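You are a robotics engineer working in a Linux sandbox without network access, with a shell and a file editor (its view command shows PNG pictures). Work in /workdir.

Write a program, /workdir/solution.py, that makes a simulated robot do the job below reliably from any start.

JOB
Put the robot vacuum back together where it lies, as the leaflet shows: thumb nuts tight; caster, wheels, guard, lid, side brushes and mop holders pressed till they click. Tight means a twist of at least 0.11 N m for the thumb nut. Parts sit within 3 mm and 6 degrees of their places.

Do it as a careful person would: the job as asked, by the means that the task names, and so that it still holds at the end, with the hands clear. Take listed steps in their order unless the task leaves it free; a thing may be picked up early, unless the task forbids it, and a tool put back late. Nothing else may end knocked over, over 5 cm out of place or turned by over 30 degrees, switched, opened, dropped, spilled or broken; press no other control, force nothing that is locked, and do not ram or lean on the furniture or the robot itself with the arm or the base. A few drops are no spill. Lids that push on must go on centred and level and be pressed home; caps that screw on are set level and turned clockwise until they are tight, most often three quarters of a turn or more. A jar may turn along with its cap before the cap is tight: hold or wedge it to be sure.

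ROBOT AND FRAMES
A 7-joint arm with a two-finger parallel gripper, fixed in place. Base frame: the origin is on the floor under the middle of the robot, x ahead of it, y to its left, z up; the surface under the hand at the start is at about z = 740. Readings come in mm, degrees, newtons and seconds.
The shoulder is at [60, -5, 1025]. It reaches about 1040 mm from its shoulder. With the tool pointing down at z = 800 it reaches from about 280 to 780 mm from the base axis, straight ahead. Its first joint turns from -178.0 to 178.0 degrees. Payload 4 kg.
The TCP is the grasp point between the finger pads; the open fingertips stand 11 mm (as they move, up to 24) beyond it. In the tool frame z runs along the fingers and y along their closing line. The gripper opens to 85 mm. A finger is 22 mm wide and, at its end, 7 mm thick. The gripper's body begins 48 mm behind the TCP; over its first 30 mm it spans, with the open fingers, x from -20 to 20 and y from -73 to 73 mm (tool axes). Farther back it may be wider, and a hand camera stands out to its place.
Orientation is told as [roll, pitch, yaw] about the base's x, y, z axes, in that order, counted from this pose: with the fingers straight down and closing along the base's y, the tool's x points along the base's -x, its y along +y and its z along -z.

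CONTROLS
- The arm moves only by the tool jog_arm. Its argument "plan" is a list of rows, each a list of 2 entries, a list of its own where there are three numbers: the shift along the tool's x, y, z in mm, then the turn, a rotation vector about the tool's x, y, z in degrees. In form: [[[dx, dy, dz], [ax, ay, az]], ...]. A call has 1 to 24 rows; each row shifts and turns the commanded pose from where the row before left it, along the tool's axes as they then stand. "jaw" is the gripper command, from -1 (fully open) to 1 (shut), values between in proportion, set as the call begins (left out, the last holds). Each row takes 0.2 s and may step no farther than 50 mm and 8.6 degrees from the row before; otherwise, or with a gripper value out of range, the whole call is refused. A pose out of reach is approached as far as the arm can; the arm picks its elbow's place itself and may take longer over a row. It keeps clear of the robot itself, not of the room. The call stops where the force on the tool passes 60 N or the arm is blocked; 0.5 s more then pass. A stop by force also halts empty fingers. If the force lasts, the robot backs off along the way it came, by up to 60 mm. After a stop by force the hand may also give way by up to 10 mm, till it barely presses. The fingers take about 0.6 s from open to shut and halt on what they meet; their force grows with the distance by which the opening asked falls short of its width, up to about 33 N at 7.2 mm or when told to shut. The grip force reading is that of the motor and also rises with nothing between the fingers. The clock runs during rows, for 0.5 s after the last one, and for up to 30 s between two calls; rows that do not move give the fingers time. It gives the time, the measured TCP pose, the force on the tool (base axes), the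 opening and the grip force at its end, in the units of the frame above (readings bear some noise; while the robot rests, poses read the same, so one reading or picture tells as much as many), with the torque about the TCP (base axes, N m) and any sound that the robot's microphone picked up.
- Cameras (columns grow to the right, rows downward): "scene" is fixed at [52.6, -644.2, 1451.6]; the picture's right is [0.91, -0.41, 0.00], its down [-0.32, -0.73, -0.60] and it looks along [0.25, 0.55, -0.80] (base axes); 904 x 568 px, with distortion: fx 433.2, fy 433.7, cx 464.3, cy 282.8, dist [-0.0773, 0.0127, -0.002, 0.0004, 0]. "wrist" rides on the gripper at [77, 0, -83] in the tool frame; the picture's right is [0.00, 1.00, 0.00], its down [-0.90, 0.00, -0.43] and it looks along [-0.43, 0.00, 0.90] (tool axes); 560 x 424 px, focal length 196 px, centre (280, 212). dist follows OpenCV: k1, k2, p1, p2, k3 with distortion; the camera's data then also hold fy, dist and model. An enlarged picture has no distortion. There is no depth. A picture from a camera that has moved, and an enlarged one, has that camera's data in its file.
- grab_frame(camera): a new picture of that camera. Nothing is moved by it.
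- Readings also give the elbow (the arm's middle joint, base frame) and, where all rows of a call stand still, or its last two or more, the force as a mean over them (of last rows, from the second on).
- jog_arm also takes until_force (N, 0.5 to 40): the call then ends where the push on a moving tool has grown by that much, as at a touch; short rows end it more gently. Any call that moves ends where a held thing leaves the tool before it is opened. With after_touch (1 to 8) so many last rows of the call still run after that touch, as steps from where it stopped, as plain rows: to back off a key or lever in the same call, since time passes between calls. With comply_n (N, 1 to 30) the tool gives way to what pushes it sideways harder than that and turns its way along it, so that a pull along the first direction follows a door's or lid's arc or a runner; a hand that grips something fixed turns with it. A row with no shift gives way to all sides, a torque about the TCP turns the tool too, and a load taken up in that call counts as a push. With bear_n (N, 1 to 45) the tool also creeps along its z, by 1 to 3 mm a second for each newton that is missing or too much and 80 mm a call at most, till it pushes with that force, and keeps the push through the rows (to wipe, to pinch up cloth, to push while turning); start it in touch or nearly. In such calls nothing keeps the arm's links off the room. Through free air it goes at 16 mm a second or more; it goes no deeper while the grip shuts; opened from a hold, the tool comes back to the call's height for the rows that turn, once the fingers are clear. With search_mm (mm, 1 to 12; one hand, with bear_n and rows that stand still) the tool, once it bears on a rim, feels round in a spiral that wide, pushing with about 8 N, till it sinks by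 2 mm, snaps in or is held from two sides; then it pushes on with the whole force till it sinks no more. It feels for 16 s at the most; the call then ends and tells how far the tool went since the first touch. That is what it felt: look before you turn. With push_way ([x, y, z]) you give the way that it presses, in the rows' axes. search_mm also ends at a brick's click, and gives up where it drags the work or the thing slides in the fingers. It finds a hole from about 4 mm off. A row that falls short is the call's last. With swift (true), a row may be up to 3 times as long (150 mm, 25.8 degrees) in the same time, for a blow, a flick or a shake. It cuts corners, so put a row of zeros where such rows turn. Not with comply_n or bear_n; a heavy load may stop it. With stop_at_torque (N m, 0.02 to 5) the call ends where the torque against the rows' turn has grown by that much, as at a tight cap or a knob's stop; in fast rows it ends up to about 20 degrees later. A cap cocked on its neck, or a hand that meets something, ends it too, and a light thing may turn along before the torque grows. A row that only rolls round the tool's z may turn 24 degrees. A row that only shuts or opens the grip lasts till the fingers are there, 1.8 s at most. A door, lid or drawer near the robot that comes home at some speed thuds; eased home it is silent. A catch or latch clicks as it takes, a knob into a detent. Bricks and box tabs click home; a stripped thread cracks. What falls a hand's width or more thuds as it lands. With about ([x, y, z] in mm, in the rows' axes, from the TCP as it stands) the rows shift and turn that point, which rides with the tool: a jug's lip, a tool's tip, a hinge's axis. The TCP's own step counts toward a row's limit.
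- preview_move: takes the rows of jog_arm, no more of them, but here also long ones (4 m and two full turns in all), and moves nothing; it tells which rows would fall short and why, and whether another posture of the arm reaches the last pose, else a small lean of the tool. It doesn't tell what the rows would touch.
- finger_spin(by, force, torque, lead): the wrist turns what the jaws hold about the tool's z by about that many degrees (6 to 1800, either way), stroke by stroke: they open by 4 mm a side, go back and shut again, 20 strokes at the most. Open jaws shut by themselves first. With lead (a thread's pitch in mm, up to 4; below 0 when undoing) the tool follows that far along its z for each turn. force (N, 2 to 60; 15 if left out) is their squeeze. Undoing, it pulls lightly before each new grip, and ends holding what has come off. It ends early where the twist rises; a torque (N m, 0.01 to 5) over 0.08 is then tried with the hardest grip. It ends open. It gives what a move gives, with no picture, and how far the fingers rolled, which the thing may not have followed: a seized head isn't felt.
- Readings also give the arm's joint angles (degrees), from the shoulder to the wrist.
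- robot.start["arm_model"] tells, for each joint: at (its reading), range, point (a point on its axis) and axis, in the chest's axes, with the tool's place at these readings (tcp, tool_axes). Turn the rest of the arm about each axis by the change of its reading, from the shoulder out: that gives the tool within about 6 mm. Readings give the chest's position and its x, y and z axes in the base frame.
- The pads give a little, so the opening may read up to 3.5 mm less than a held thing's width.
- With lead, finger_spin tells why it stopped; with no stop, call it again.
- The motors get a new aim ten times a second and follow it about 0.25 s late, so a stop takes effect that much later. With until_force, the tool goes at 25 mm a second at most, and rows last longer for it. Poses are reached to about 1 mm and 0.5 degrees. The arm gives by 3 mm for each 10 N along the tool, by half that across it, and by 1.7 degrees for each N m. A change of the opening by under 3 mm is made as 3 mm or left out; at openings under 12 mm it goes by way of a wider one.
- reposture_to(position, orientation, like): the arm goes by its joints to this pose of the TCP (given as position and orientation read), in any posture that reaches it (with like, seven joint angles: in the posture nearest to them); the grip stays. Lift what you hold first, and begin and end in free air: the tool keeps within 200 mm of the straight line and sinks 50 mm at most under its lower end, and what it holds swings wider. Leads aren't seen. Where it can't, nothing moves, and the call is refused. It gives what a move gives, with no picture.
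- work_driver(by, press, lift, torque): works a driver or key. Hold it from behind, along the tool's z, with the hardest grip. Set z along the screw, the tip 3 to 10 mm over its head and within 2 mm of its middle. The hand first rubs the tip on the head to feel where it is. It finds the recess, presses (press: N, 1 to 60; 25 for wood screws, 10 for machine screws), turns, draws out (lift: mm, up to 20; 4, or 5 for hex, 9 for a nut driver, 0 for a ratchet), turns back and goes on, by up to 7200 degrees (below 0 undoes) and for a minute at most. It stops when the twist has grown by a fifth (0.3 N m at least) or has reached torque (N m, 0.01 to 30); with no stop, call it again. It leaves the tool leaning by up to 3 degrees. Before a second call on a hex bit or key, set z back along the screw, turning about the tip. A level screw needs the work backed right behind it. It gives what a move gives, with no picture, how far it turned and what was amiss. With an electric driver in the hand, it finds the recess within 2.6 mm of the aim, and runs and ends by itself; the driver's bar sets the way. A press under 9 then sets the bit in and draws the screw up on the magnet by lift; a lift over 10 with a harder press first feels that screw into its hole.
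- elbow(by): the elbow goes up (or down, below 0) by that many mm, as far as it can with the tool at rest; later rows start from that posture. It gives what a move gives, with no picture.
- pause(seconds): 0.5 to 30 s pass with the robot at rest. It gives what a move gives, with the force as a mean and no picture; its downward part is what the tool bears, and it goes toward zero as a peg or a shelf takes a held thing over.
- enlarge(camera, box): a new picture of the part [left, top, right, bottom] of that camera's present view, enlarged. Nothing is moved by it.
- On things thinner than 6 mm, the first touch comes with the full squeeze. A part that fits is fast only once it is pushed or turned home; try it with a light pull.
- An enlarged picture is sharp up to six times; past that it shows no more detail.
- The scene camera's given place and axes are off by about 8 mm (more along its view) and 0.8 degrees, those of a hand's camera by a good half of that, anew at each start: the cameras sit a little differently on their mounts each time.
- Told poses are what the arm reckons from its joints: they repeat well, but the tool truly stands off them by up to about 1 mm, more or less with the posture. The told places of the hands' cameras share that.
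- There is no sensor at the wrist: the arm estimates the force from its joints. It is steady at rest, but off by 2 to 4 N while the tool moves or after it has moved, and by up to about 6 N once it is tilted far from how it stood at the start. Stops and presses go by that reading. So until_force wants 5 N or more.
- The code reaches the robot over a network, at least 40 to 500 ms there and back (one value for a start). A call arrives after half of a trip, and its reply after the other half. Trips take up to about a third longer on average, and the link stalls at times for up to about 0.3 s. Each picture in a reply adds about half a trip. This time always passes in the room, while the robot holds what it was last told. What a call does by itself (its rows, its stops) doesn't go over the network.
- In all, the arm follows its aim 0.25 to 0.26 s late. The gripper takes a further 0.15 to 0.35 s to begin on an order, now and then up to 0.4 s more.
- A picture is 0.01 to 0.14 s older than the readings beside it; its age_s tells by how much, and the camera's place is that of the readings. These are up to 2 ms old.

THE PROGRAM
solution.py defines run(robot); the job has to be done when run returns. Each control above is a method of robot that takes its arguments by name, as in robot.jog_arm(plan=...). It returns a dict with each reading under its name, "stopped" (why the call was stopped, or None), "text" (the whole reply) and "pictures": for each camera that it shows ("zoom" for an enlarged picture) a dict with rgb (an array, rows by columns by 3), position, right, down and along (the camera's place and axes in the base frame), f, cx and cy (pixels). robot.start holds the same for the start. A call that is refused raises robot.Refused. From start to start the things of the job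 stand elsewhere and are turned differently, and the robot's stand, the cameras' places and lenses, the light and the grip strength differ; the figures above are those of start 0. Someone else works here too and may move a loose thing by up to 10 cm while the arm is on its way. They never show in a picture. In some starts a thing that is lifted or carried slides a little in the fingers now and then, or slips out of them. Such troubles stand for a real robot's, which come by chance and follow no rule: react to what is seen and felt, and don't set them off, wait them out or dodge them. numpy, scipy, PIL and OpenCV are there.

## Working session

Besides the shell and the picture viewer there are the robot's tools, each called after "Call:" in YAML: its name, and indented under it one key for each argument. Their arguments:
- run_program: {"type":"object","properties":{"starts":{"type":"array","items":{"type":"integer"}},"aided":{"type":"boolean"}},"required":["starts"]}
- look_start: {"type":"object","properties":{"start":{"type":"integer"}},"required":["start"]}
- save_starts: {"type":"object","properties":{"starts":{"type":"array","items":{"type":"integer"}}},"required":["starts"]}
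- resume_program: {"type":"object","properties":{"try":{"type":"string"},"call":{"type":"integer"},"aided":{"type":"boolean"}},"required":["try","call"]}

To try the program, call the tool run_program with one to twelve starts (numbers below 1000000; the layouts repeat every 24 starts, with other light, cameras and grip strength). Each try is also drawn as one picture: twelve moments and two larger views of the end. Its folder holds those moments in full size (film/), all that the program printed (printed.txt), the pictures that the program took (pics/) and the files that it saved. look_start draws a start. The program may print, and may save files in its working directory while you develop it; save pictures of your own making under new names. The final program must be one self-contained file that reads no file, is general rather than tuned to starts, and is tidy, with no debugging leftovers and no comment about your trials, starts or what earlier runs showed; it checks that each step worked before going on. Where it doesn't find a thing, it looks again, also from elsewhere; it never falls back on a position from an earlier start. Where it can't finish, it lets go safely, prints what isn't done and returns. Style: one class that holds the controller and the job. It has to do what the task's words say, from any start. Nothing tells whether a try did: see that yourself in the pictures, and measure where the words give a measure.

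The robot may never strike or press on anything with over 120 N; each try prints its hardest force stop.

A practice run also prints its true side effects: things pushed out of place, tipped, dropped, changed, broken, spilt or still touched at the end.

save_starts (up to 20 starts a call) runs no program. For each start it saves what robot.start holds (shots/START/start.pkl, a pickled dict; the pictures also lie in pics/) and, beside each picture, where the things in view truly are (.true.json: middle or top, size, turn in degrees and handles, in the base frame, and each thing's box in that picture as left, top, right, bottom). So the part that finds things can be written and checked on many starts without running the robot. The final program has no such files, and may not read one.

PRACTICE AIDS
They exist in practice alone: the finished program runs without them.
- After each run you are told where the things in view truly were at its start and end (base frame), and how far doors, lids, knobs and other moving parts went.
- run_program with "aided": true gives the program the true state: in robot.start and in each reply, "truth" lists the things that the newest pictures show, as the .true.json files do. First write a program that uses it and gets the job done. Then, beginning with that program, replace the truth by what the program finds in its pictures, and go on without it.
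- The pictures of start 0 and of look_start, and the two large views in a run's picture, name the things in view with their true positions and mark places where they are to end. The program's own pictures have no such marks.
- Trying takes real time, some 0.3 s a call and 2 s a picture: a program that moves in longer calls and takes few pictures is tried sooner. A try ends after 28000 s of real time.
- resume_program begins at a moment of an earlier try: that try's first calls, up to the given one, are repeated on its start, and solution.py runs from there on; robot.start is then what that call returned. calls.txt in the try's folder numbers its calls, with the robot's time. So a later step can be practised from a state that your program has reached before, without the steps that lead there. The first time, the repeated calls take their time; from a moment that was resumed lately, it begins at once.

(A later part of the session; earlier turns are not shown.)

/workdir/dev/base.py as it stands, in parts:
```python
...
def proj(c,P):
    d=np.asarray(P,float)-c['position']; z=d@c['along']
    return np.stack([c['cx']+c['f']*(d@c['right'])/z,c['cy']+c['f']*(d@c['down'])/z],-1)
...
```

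Call:
run_program:
  starts: [0]
  aided: true

```text
start 0: the program ran to its end; ended at 293 s after 160 calls; force stops 0; side effects: none; picture: runs/006_start0/film.png
truly, at the start (base frame, mm): robot vacuum middle [430.0, -80.0, 780.0], turned -90.0 degrees; battery pack middle [507.0, 142.0, 755.0], turned -31.0 degrees; battery cover middle [446.0, 338.0, 747.0], turned -84.0 degrees; brush roller middle [266.0, 226.0, 754.0], turned -103.0 degrees; water cartridge middle [392.0, -608.0, 756.0], turned -56.0 degrees; dust cassette middle [296.0, -310.0, 760.0], turned -91.0 degrees; foam filter middle [389.0, -320.0, 746.0], turned 67.0 degrees; pleated filter middle [333.0, -450.0, 747.0], turned -5.0 degrees; mop pad middle [626.0, -300.0, 747.0], turned -157.0 degrees; mop pad middle [585.0, -442.0, 747.0], turned 56.0 degrees; thumb nut middle [229.0, 49.0, 746.0], turned -86.0 degrees; thumb nut middle [524.0, 286.0, 746.0], turned 52.0 degrees; ball caster middle [355.0, 393.0, 755.0], turned -130.0 degrees; drive wheel middle [697.0, 163.0, 758.0], turned 22.0 degrees; drive wheel middle [584.0, 274.0, 758.0], turned 0.0 degrees; roller guard middle [353.0, 226.0, 748.0], turned -89.0 degrees
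truly, at the end (base frame, mm): robot vacuum middle [430.0, -80.0, 780.0], turned -90.0 degrees; battery pack middle [507.0, 142.0, 755.0], turned -31.0 degrees; battery cover middle [446.0, 338.0, 747.0], turned -84.0 degrees; brush roller middle [266.0, 226.0, 754.0], turned -103.0 degrees; water cartridge middle [392.0, -608.0, 756.0], turned -56.0 degrees; dust cassette middle [296.0, -310.0, 760.0], turned -91.0 degrees; foam filter middle [389.0, -320.0, 746.0], turned 67.0 degrees; pleated filter middle [333.0, -450.0, 747.0], turned -5.0 degrees; mop pad middle [585.0, -442.0, 747.0], turned 56.0 degrees; thumb nut middle [229.0, 49.0, 746.0], turned -86.0 degrees; thumb nut middle [524.0, 286.0, 746.0], turned 52.0 degrees; ball caster middle [355.0, 393.0, 755.0], turned -130.0 degrees; drive wheel middle [697.0, 163.0, 758.0], turned 22.0 degrees; drive wheel middle [584.0, 274.0, 758.0], turned 0.0 degrees; roller guard middle [353.0, 226.0, 748.0], turned -89.0 degrees; side brush middle [481.0, -561.0, 748.0], turned 10.0 degrees
.1, 76.5, -1.1, 47.9, 1.1] None
206.2 [514.0, -467.6, 896.5] [-0.1, -29.4, 20.1] F [0.5, -1.4, -1.2] [0.17, 0.11, 0.31] g 85.1 0.1 [-58.1, 49.4, 2.3, 65.5, -34.6, 63.8, -85.2] None
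unreachable [ 643.10779721 -490.92123117  896.52485447] 142.45029864066964
215.7 [598.1, -367.4, 896.8] [-0.1, -29.6, -100.3] F [1.2, 1.0, -0.8] [-0.3, 0.24, -0.28] g 85.1 0.0 [-21.1, 49.6, 0.1, 65.1, 32.8, 63.4, 86.3] None
220.9 [367.3, -562.1, 915.6] [-0.2, 15.5, 118.4] F [1.5, 0.7, -0.5] [-0.22, 0.18, -0.24] g 85.1 0.1 [-61.8, 40.4, -0.4, 74.4, 0.1, 49.8, -0.2] None
226.2 [316.0, -605.9, 905.3] [-0.1, -29.4, -1.0] F [1.4, -0.4, -0.5] [0.11, 0.32, 0.17] g 85.1 0.0 [-79.7, 49.8, 1.4, 62.9, -33.3, 65.4, -86.9] None
unreachable [ 428.40396009 -674.66749317  905.52485447] 148.45411197643236
235.8 [431.4, -543.1, 906.2] [0.2, -29.3, -121.4] F [1.1, 1.5, -0.4] [-0.29, 0.21, -0.31] g 85.1 0.0 [-43.1, 49.6, -0.7, 63.0, 32.5, 64.8, 87.8] None
241.0 [457.7, -388.7, 906.4] [0.2, 15.3, 135.8] F [1.8, -0.9, -1.9] [0.08, 0.09, -0.13] g 85.1 0.1 [-43.6, 31.0, 1.3, 94.1, -0.9, 39.7, 1.0] None
245.8 [421.8, -445.7, 896.4] [-0.1, -29.5, 15.8] F [0.9, -1.2, -0.1] [0.05, 0.21, 0.29] g 85.1 0.0 [-65.2, 40.5, 1.9, 84.3, -37.2, 57.0, -76.4] None
unreachable [ 549.33215567 -478.0831406   896.52485447] 87.07625055505972
254.4 [514.2, -351.3, 896.8] [0.2, -29.4, -104.6] F [2.6, 1.2, -0.5] [-0.33, 0.46, -0.36] g 85.1 0.0 [-23.1, 40.5, -0.7, 84.0, 36.1, 56.5, 77.4] None
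259.1 [444.4, -533.3, 909.6] [0.1, 15.3, 126.0] F [1.6, -0.6, -1.5] [-0.1, 0.24, -0.1] g 85.1 0.1 [-53.3, 42.9, 2.0, 70.4, -1.8, 51.3, 1.5] None
264.5 [399.6, -582.3, 899.7] [0.0, -29.6, 5.9] F [0.9, -1.3, -0.3] [0.14, 0.18, 0.09] g 85.1 0.1 [-71.9, 52.4, 2.0, 58.6, -33.7, 66.8, -88.1] None
unreachable [ 519.45384802 -636.59268099  899.52485447] 159.04441959450438
274.2 [505.5, -505.6, 899.1] [0.3, -29.3, -114.4] F [1.9, 0.4, -1.1] [-0.18, 0.33, -0.35] g 85.1 0.1 [-36.0, 52.2, 0.0, 59.0, 31.7, 65.7, 89.2] None
279.6 [262.7, -506.6, 909.6] [0.0, 15.6, 111.7] F [1.2, 0.1, -0.4] [-0.08, 0.05, -0.21] g 85.1 0.1 [-67.9, 29.5, 0.7, 96.2, -0.6, 38.8, 0.5] None
284.2 [206.6, -543.9, 899.4] [-0.1, -29.5, -8.1] F [1.5, -0.6, -0.5] [0.2, 0.28, 0.07] g 85.1 0.0 [-89.1, 39.1, 2.5, 86.4, -37.8, 56.7, -75.2] None
unreachable [ 310.21054573 -625.52636433  899.52485447] 80.43276430673833
292.8 [329.5, -495.1, 899.7] [0.0, -29.3, -128.5] F [-0.2, 1.1, -0.9] [-0.43, 0.07, -0.34] g 85.1 0.0 [-46.4, 39.3, -0.5, 85.8, 36.0, 56.4, 76.8] None
109.68927669525146
```

```bash
cd /workdir; head -14 runs/006_start0/printed.txt; cp runs/006_start0/survey.pkl dev/survey0.pkl; cat > dev/showp.py <<'E'
import pickle,sys
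from PIL import Image
D=pickle.load(open(sys.argv[1],'rb')); sc=float(sys.argv[2]); names=sys.argv[3:]
w,h=int(560*sc),int(424*sc); n=max(len(D[k]) for k in names)
W=Image.new('RGB',(w*n,h*len(names)))
for j,k in enumerate(names):
    for i,e in enumerate(D[k]):
        a=(e[0]['rgb']/255.)**0.7*255
        W.paste(Image.fromarray(a.astype('uint8')).resize((w,h),Image.LANCZOS),(i*w,j*h))
W.save('/tmp/m.png')
E
python3 dev/showp.py dev/survey0.pkl 0.8 battery cover roller guard; cp /tmp/m.png /tmp/m1.png;python3 dev/showp.py dev/survey0.pkl 0.8 nut caster wheel cassette; cp /tmp/m.png /tmp/m2.png; python3 dev/showp.py dev/survey0.pkl 0.65 foam pleated pad cartridge holder brush lid
```

```text
9.2 [369.4, -79.8, 1004.5] [-0.2, 10.6, 179.8] F [0.7, -0.3, -0.6] [0.08, -0.01, 0.02] g 85.1 0.0 [-17.6, -2.5, 0.4, 118.3, -4.2, 54.2, 19.9] None
11.5 [447.9, -101.0, 1011.8] [0.4, -14.5, 129.8] F [-1.0, 0.1, -1.3] [-0.11, -0.07, -0.04] g 85.1 0.1 [-15.9, 23.6, 6.2, 84.8, -8.9, 84.8, -26.4] None
14.1 [439.6, -20.0, 1003.8] [-0.3, 10.6, 80.1] F [1.2, 0.0, -0.6] [-0.07, 0.05, -0.06] g 85.1 0.1 [28.3, 14.5, 29.4, 100.4, 3.6, 68.4, -100.8] None
16.5 [406.6, -94.4, 1011.8] [0.3, -14.7, 29.9] F [-0.5, -0.4, 0.5] [-0.03, 0.11, -0.01] g 85.1 0.1 [12.6, 3.1, 41.1, 112.8, -17.3, 58.4, -113.5] None
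20.1 [391.2, -33.7, 1004.0] [0.3, 10.8, 130.3] F [0.4, -0.1, -1.8] [-0.1, -0.05, 0.05] g 85.1 0.1 [24.4, 1.1, 23.0, 114.9, 9.6, 57.9, -55.8] None
22.6 [440.1, -79.8, 1012.8] [-0.1, -9.7, 179.9] F [-1.5, 0.1, -0.6] [-0.23, -0.11, -0.06] g 85.1 0.0 [2.0, 20.0, 17.9, 89.8, -3.6, 80.6, 16.1] None
25.1 [446.6, -59.2, 1012.7] [0.1, -14.2, -129.9] F [-0.7, -0.1, -1.1] [-0.06, -0.08, -0.21] g 85.1 0.0 [5.0, 19.4, 7.2, 91.0, 9.1, 78.7, 49.7] None
27.5 [440.7, -138.9, 1003.9] [0.1, 10.5, -79.9] F [-0.2, 1.3, -1.3] [-0.27, 0.04, 0.03] g 85.1 0.0 [-37.4, 20.7, -15.0, 90.8, -3.8, 74.9, 124.3] None
29.9 [407.7, -64.4, 1011.0] [-0.4, -14.2, -35.1] F [-0.1, -1.0, -1.1] [0.09, -0.07, 0.08] g 85.1 0.0 [-28.8, 1.2, -25.0, 114.2, 10.3, 53.1, 143.3] None
33.5 [391.0, -126.8, 1004.4] [0.2, 10.6, -130.4] F [-1.2, -0.2, -0.4] [-0.07, -0.1, 0.11] g 85.1 0.1 [-38.1, 7.7, -8.8, 107.5, -10.3, 63.0, 83.4] None
38.9 [458.1, 126.6, 914.8] [-0.1, 15.6, -162.2] F [0.2, -2.1, -0.7] [0.23, -0.14, 0.15] g 85.1 0.0 [15.7, 15.0, -1.9, 119.0, 0.7, 30.4, -0.2] None
42.9 [490.6, 67.4, 903.9] [0.1, -29.3, 77.7] F [-2.4, 0.1, -0.1] [-0.15, -0.33, -0.04] g 85.1 0.1 [-10.6, 26.7, 1.4, 109.6, -39.9, 51.1, -62.8] None
47.3 [579.9, 165.6, 904.6] [0.0, -29.4, -162.6] F [0.1, 0.5, -0.9] [-0.21, -0.05, -0.37] g 85.1 0.2 [17.6, 65.8, 0.3, 28.3, -0.2, 115.2, 0.0] None
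51.7 [450.5, 192.9, 904.8] [-0.2, -29.8, -42.4] F [2.1, -1.0, -1.9] [0.08, 0.26, -0.02] g 85.1 0.2 [46.4, 26.8, -0.5, 109.5, 40.0, 51.1, 62.9] None
```

View /tmp/m1.png

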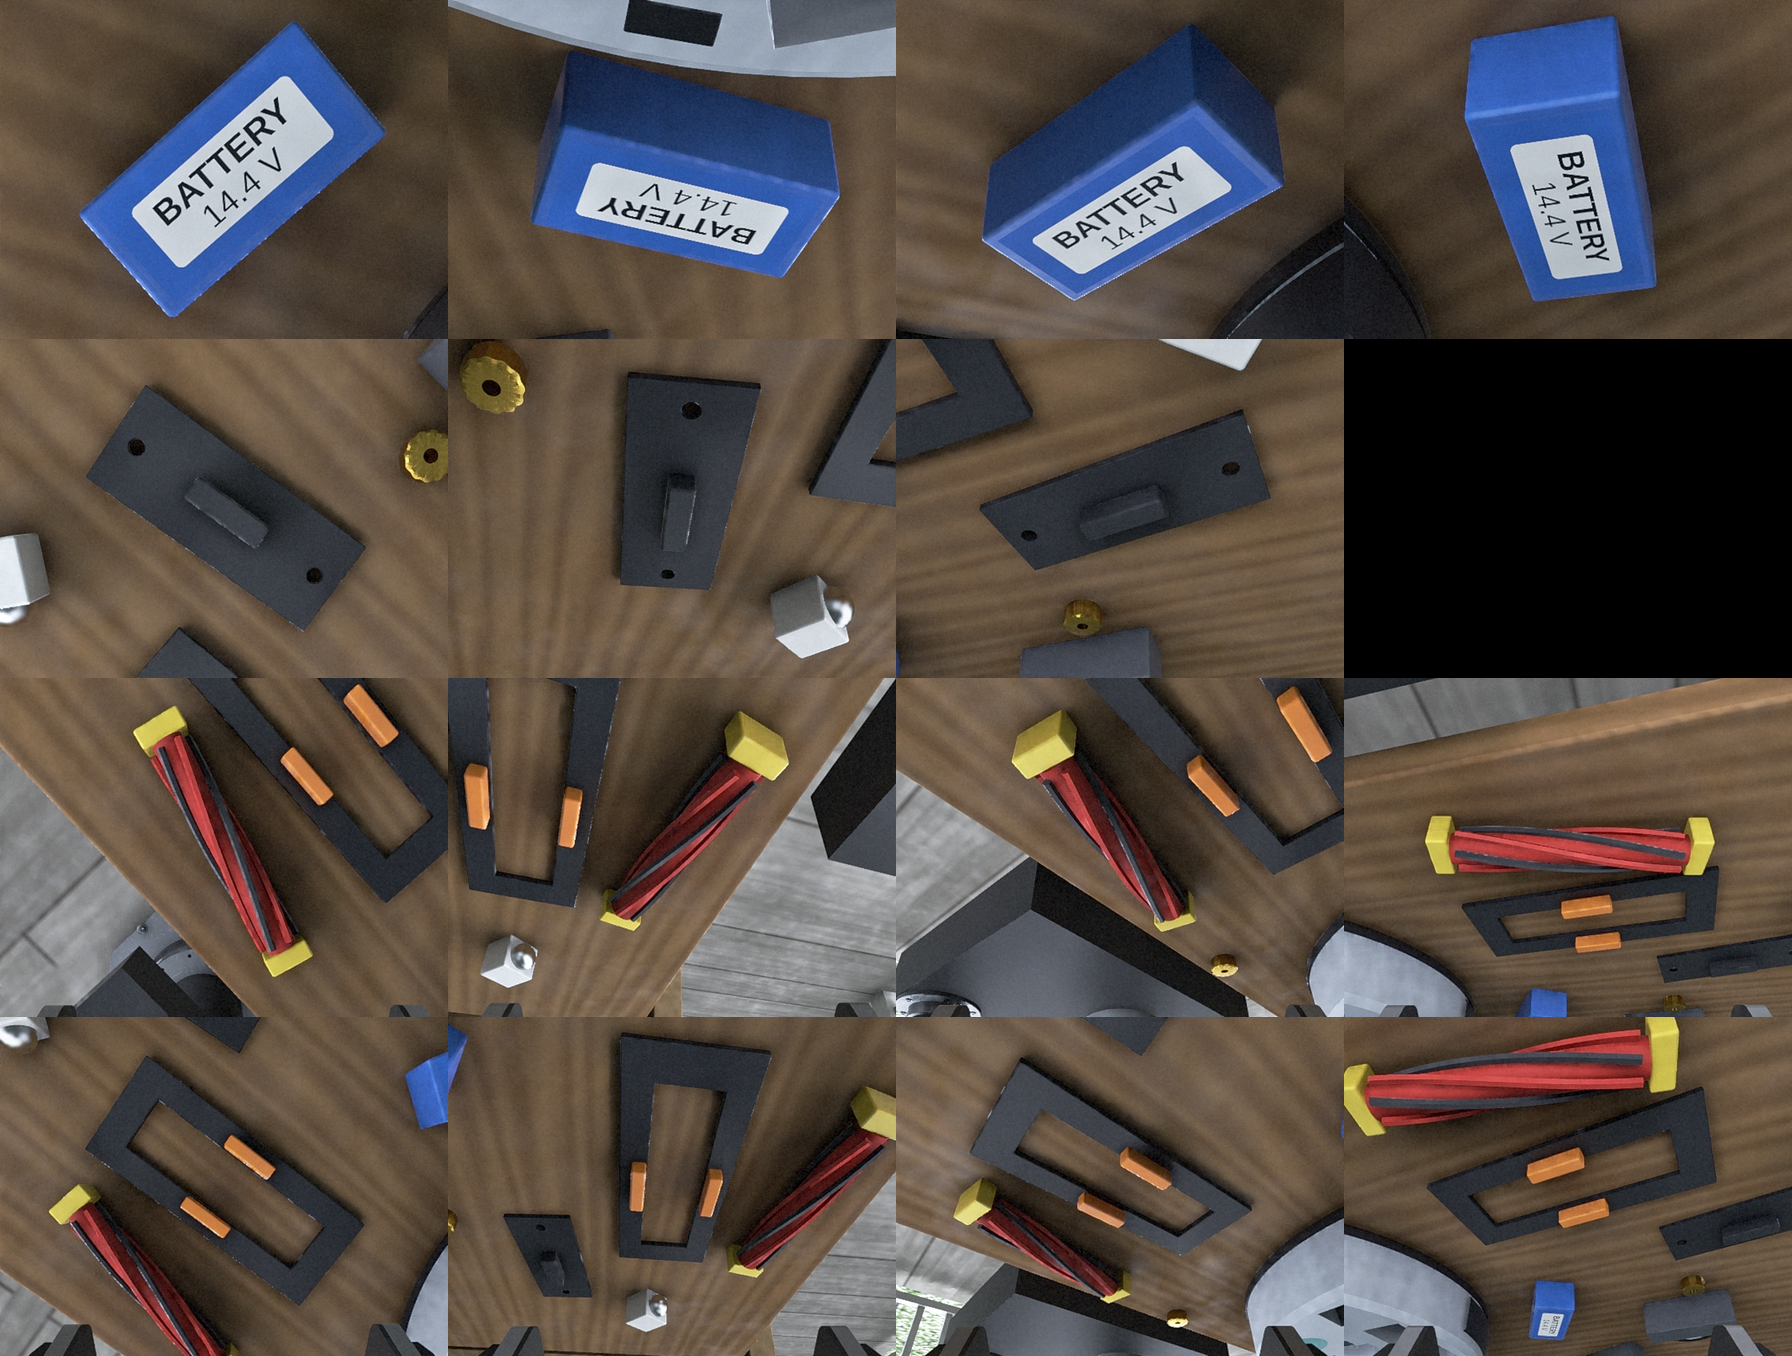

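View /tmp/m2.png

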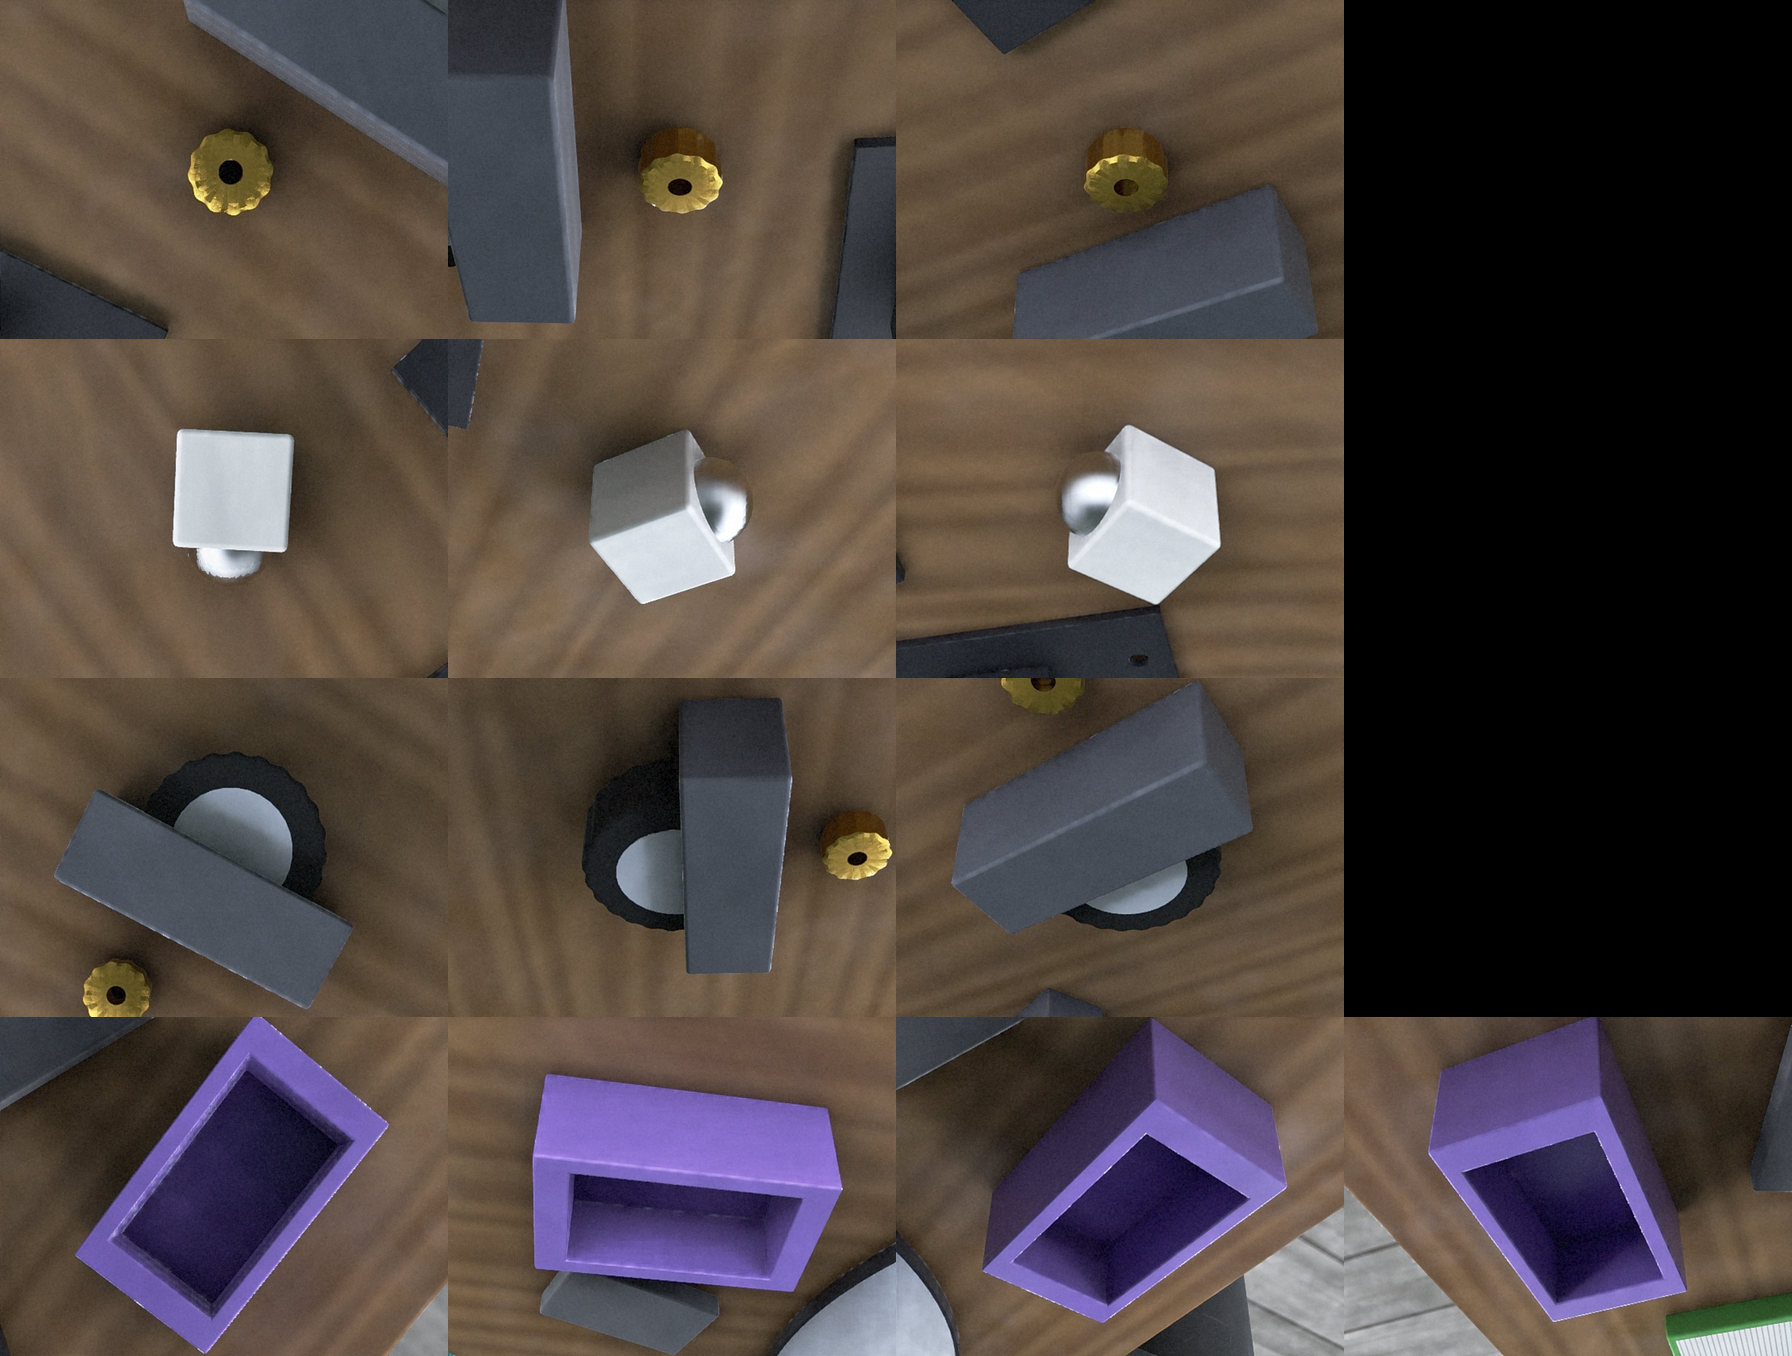

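View /tmp/m.png

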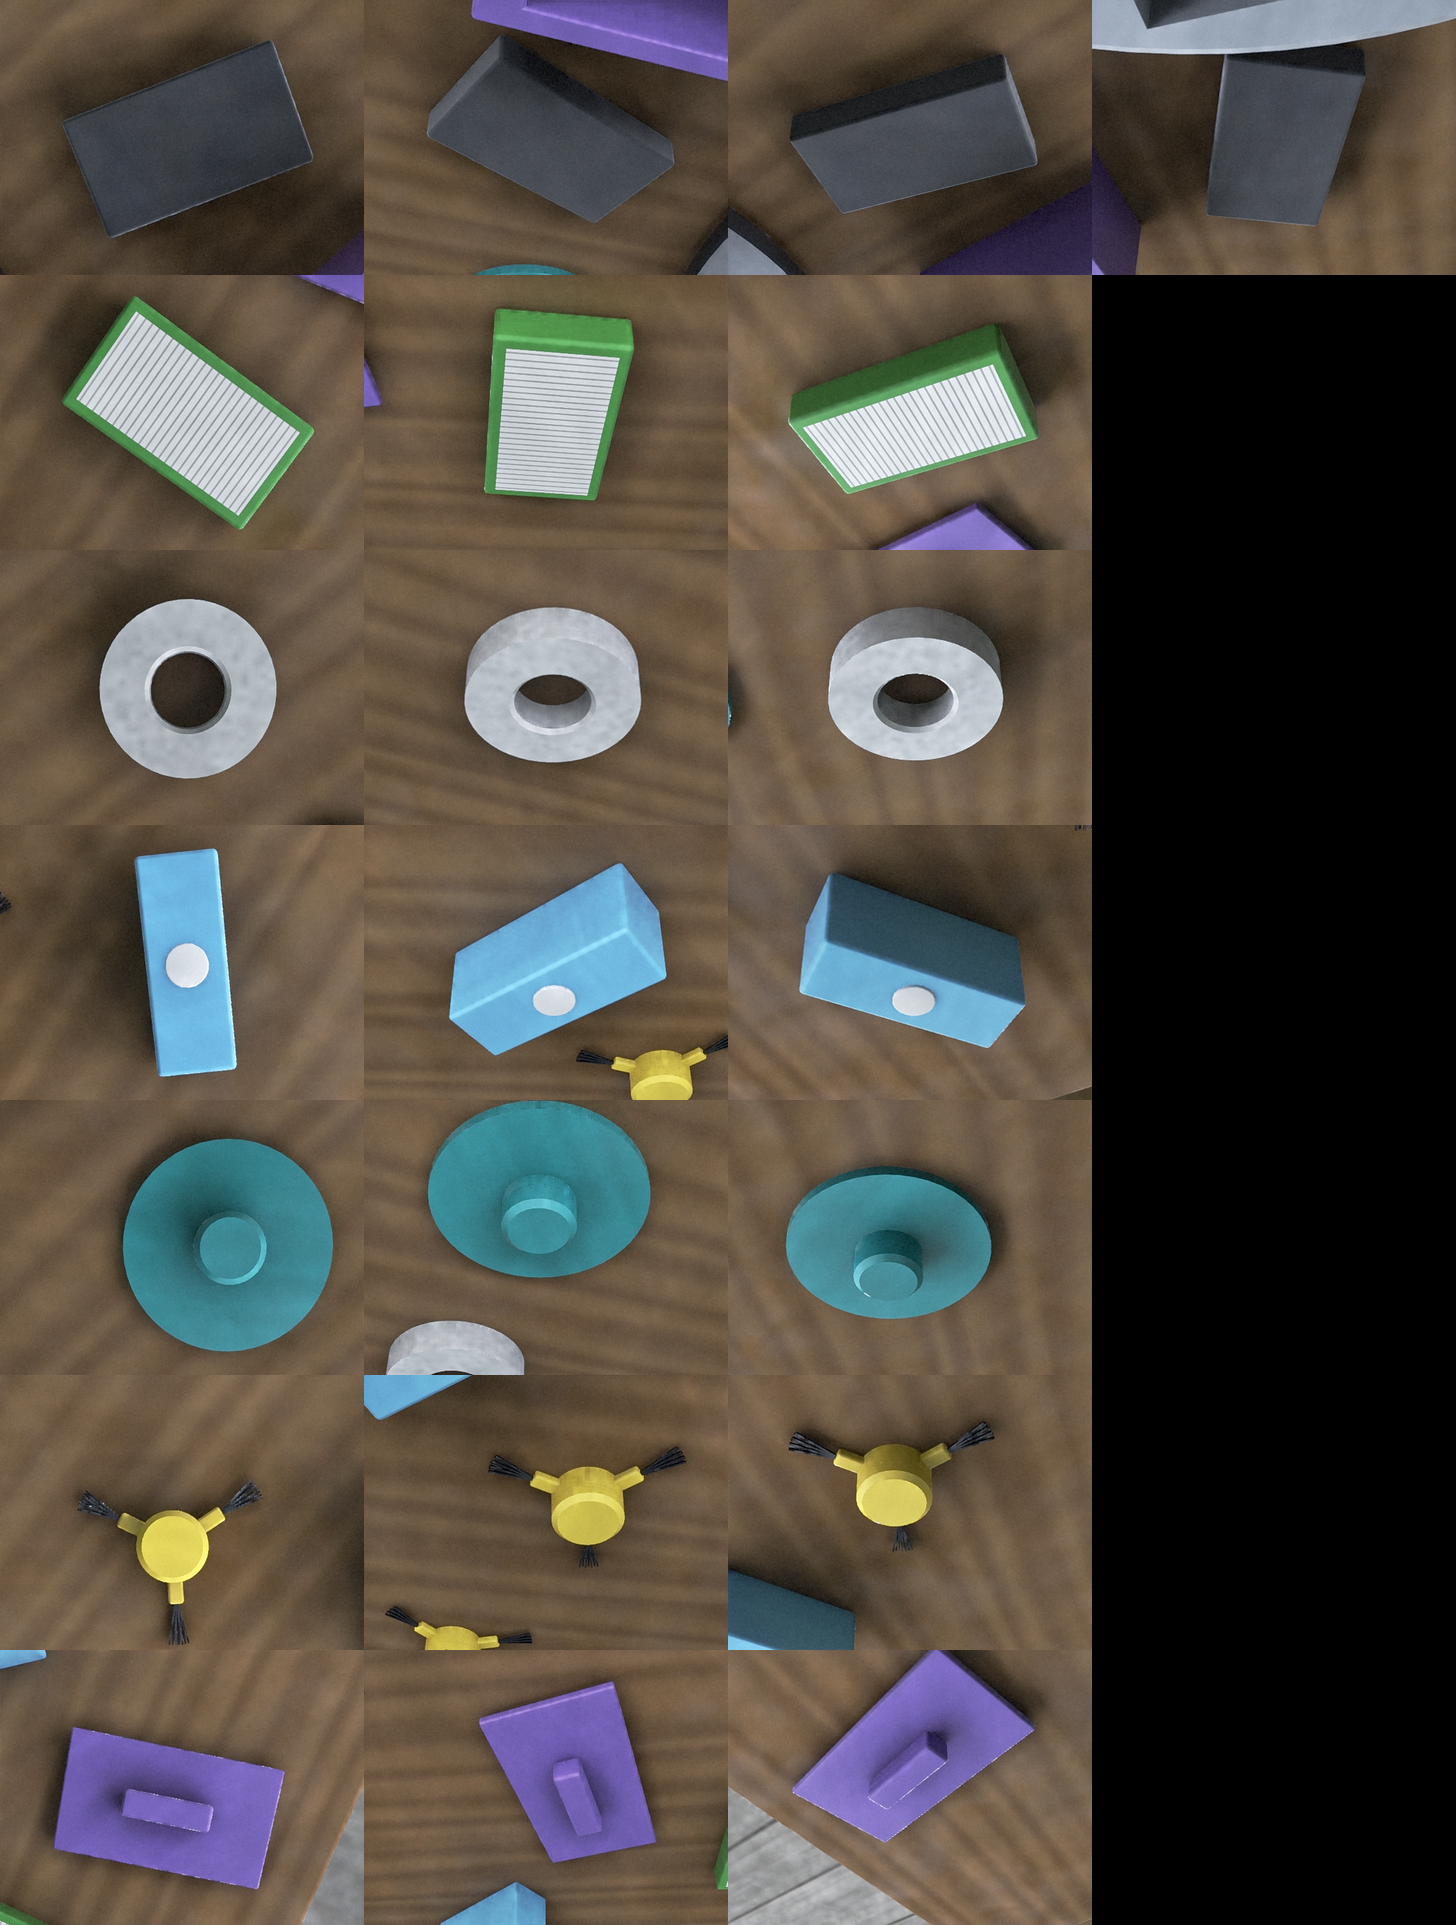

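```bash
cd /workdir; cat > /tmp/o.py <<'E'
import sys; sys.path.insert(0,'dev')
from base import *
import cv2
D=pickle.load(open('dev/survey0.pkl','rb'))['vac']
# landmarks: coloured discs
def discs(c):
    hsv=cv2.cvtColor(c['rgb'],cv2.COLOR_RGB2HSV); out={}
    for name,P,lo,hi in (('t1',(-72,-96),80,100),('t2',(-72,96),80,100),('y1',(110,-100),15,35),('y2',(110,100),15,35)):
        m=((hsv[...,0]>lo)&(hsv[...,0]<hi)&(hsv[...,1]>120)&(hsv[...,2]>60)).astype('uint8')
        uv=proj(c,[430+P[0],-80+P[1],808])
        cs,_=cv2.findContours(m,cv2.RETR_EXTERNAL,cv2.CHAIN_APPROX_NONE)
        for k in cs:
            if len(k)<40: continue
            e=cv2.fitEllipse(cv2.convexHull(k)) if len(cv2.convexHull(k))>5 else None
            if e and np.linalg.norm(np.array(e[0])-uv)<25: out[name]=np.array(e[0])+.5
    return out
obs=[(e,discs(e[0])) for e in D[::5]]
names=['t1','t2','y1','y2']
def cam(e,x):
    c=e[0]; R=np.array([c['right'],c['down'],c['along']]).T; p=c['position']+R@x[:3]; R=R@Rot.from_rotvec(x[3:6]).as_matrix()
    return dict(c,position=p,right=R[:,0],down=R[:,1],along=R[:,2])
def f(x):
    r=[]
    for e,o in obs:
        for n,uv in o.items():
            i=names.index(n); r+=list(proj(cam(e,x),[x[7+2*i],x[8+2*i],x[6]])-uv)
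    return np.array(r)
r=least_squares(f,np.r_[np.zeros(6),808,358,-176,358,16,540,-180,540,20],loss='soft_l1')
print(np.round(r.x,3),np.std(r.fun),len(r.fun))
x=r.x; np.save('/tmp/x0.npy',x)
s=4.; g=(np.arange(1400)-700)/s
U,V=np.meshgrid(g,g); P=np.stack([430-V,-80-U,np.full_like(U,x[6])],-1)
acc=np.zeros((1400,1400,3));w=np.zeros((1400,1400,1))
for e in D[1:5]:
    uv=(proj(cam(e,x),P)-.5).astype('float32')
    acc+=cv2.remap(e[0]['rgb'],uv[...,0],uv[...,1],cv2.INTER_LINEAR); w+=cv2.remap(np.ones((424,560),'float32'),uv[...,0],uv[...,1],cv2.INTER_LINEAR)[...,None]
im=(acc/np.maximum(w,1e-3)).astype('uint8')
for t in range(-160,161,20):
    k=int(700+t*s); cv2.line(im,(k,0),(k,12),(255,255,0)); cv2.putText(im,str(-t),(k-12,28),0,.45,(255,255,0)); cv2.line(im,(0,k),(12,k),(255,255,0)); cv2.putText(im,str(-t),(14,k+5),0,.45,(255,255,0))
Image.fromarray(im).save('/tmp/m.png')
E
python3 /tmp/o.py
```

```text
[-2.52500e+00  2.71800e+00 -6.68000e+00  2.00000e-03  4.00000e-03
  1.00000e-03  8.05726e+02  3.40869e+02 -1.74490e+02  3.41074e+02
  1.59710e+01  5.28367e+02 -1.88468e+02  5.28555e+02  2.90240e+01] 0.3536081065068416 76
```

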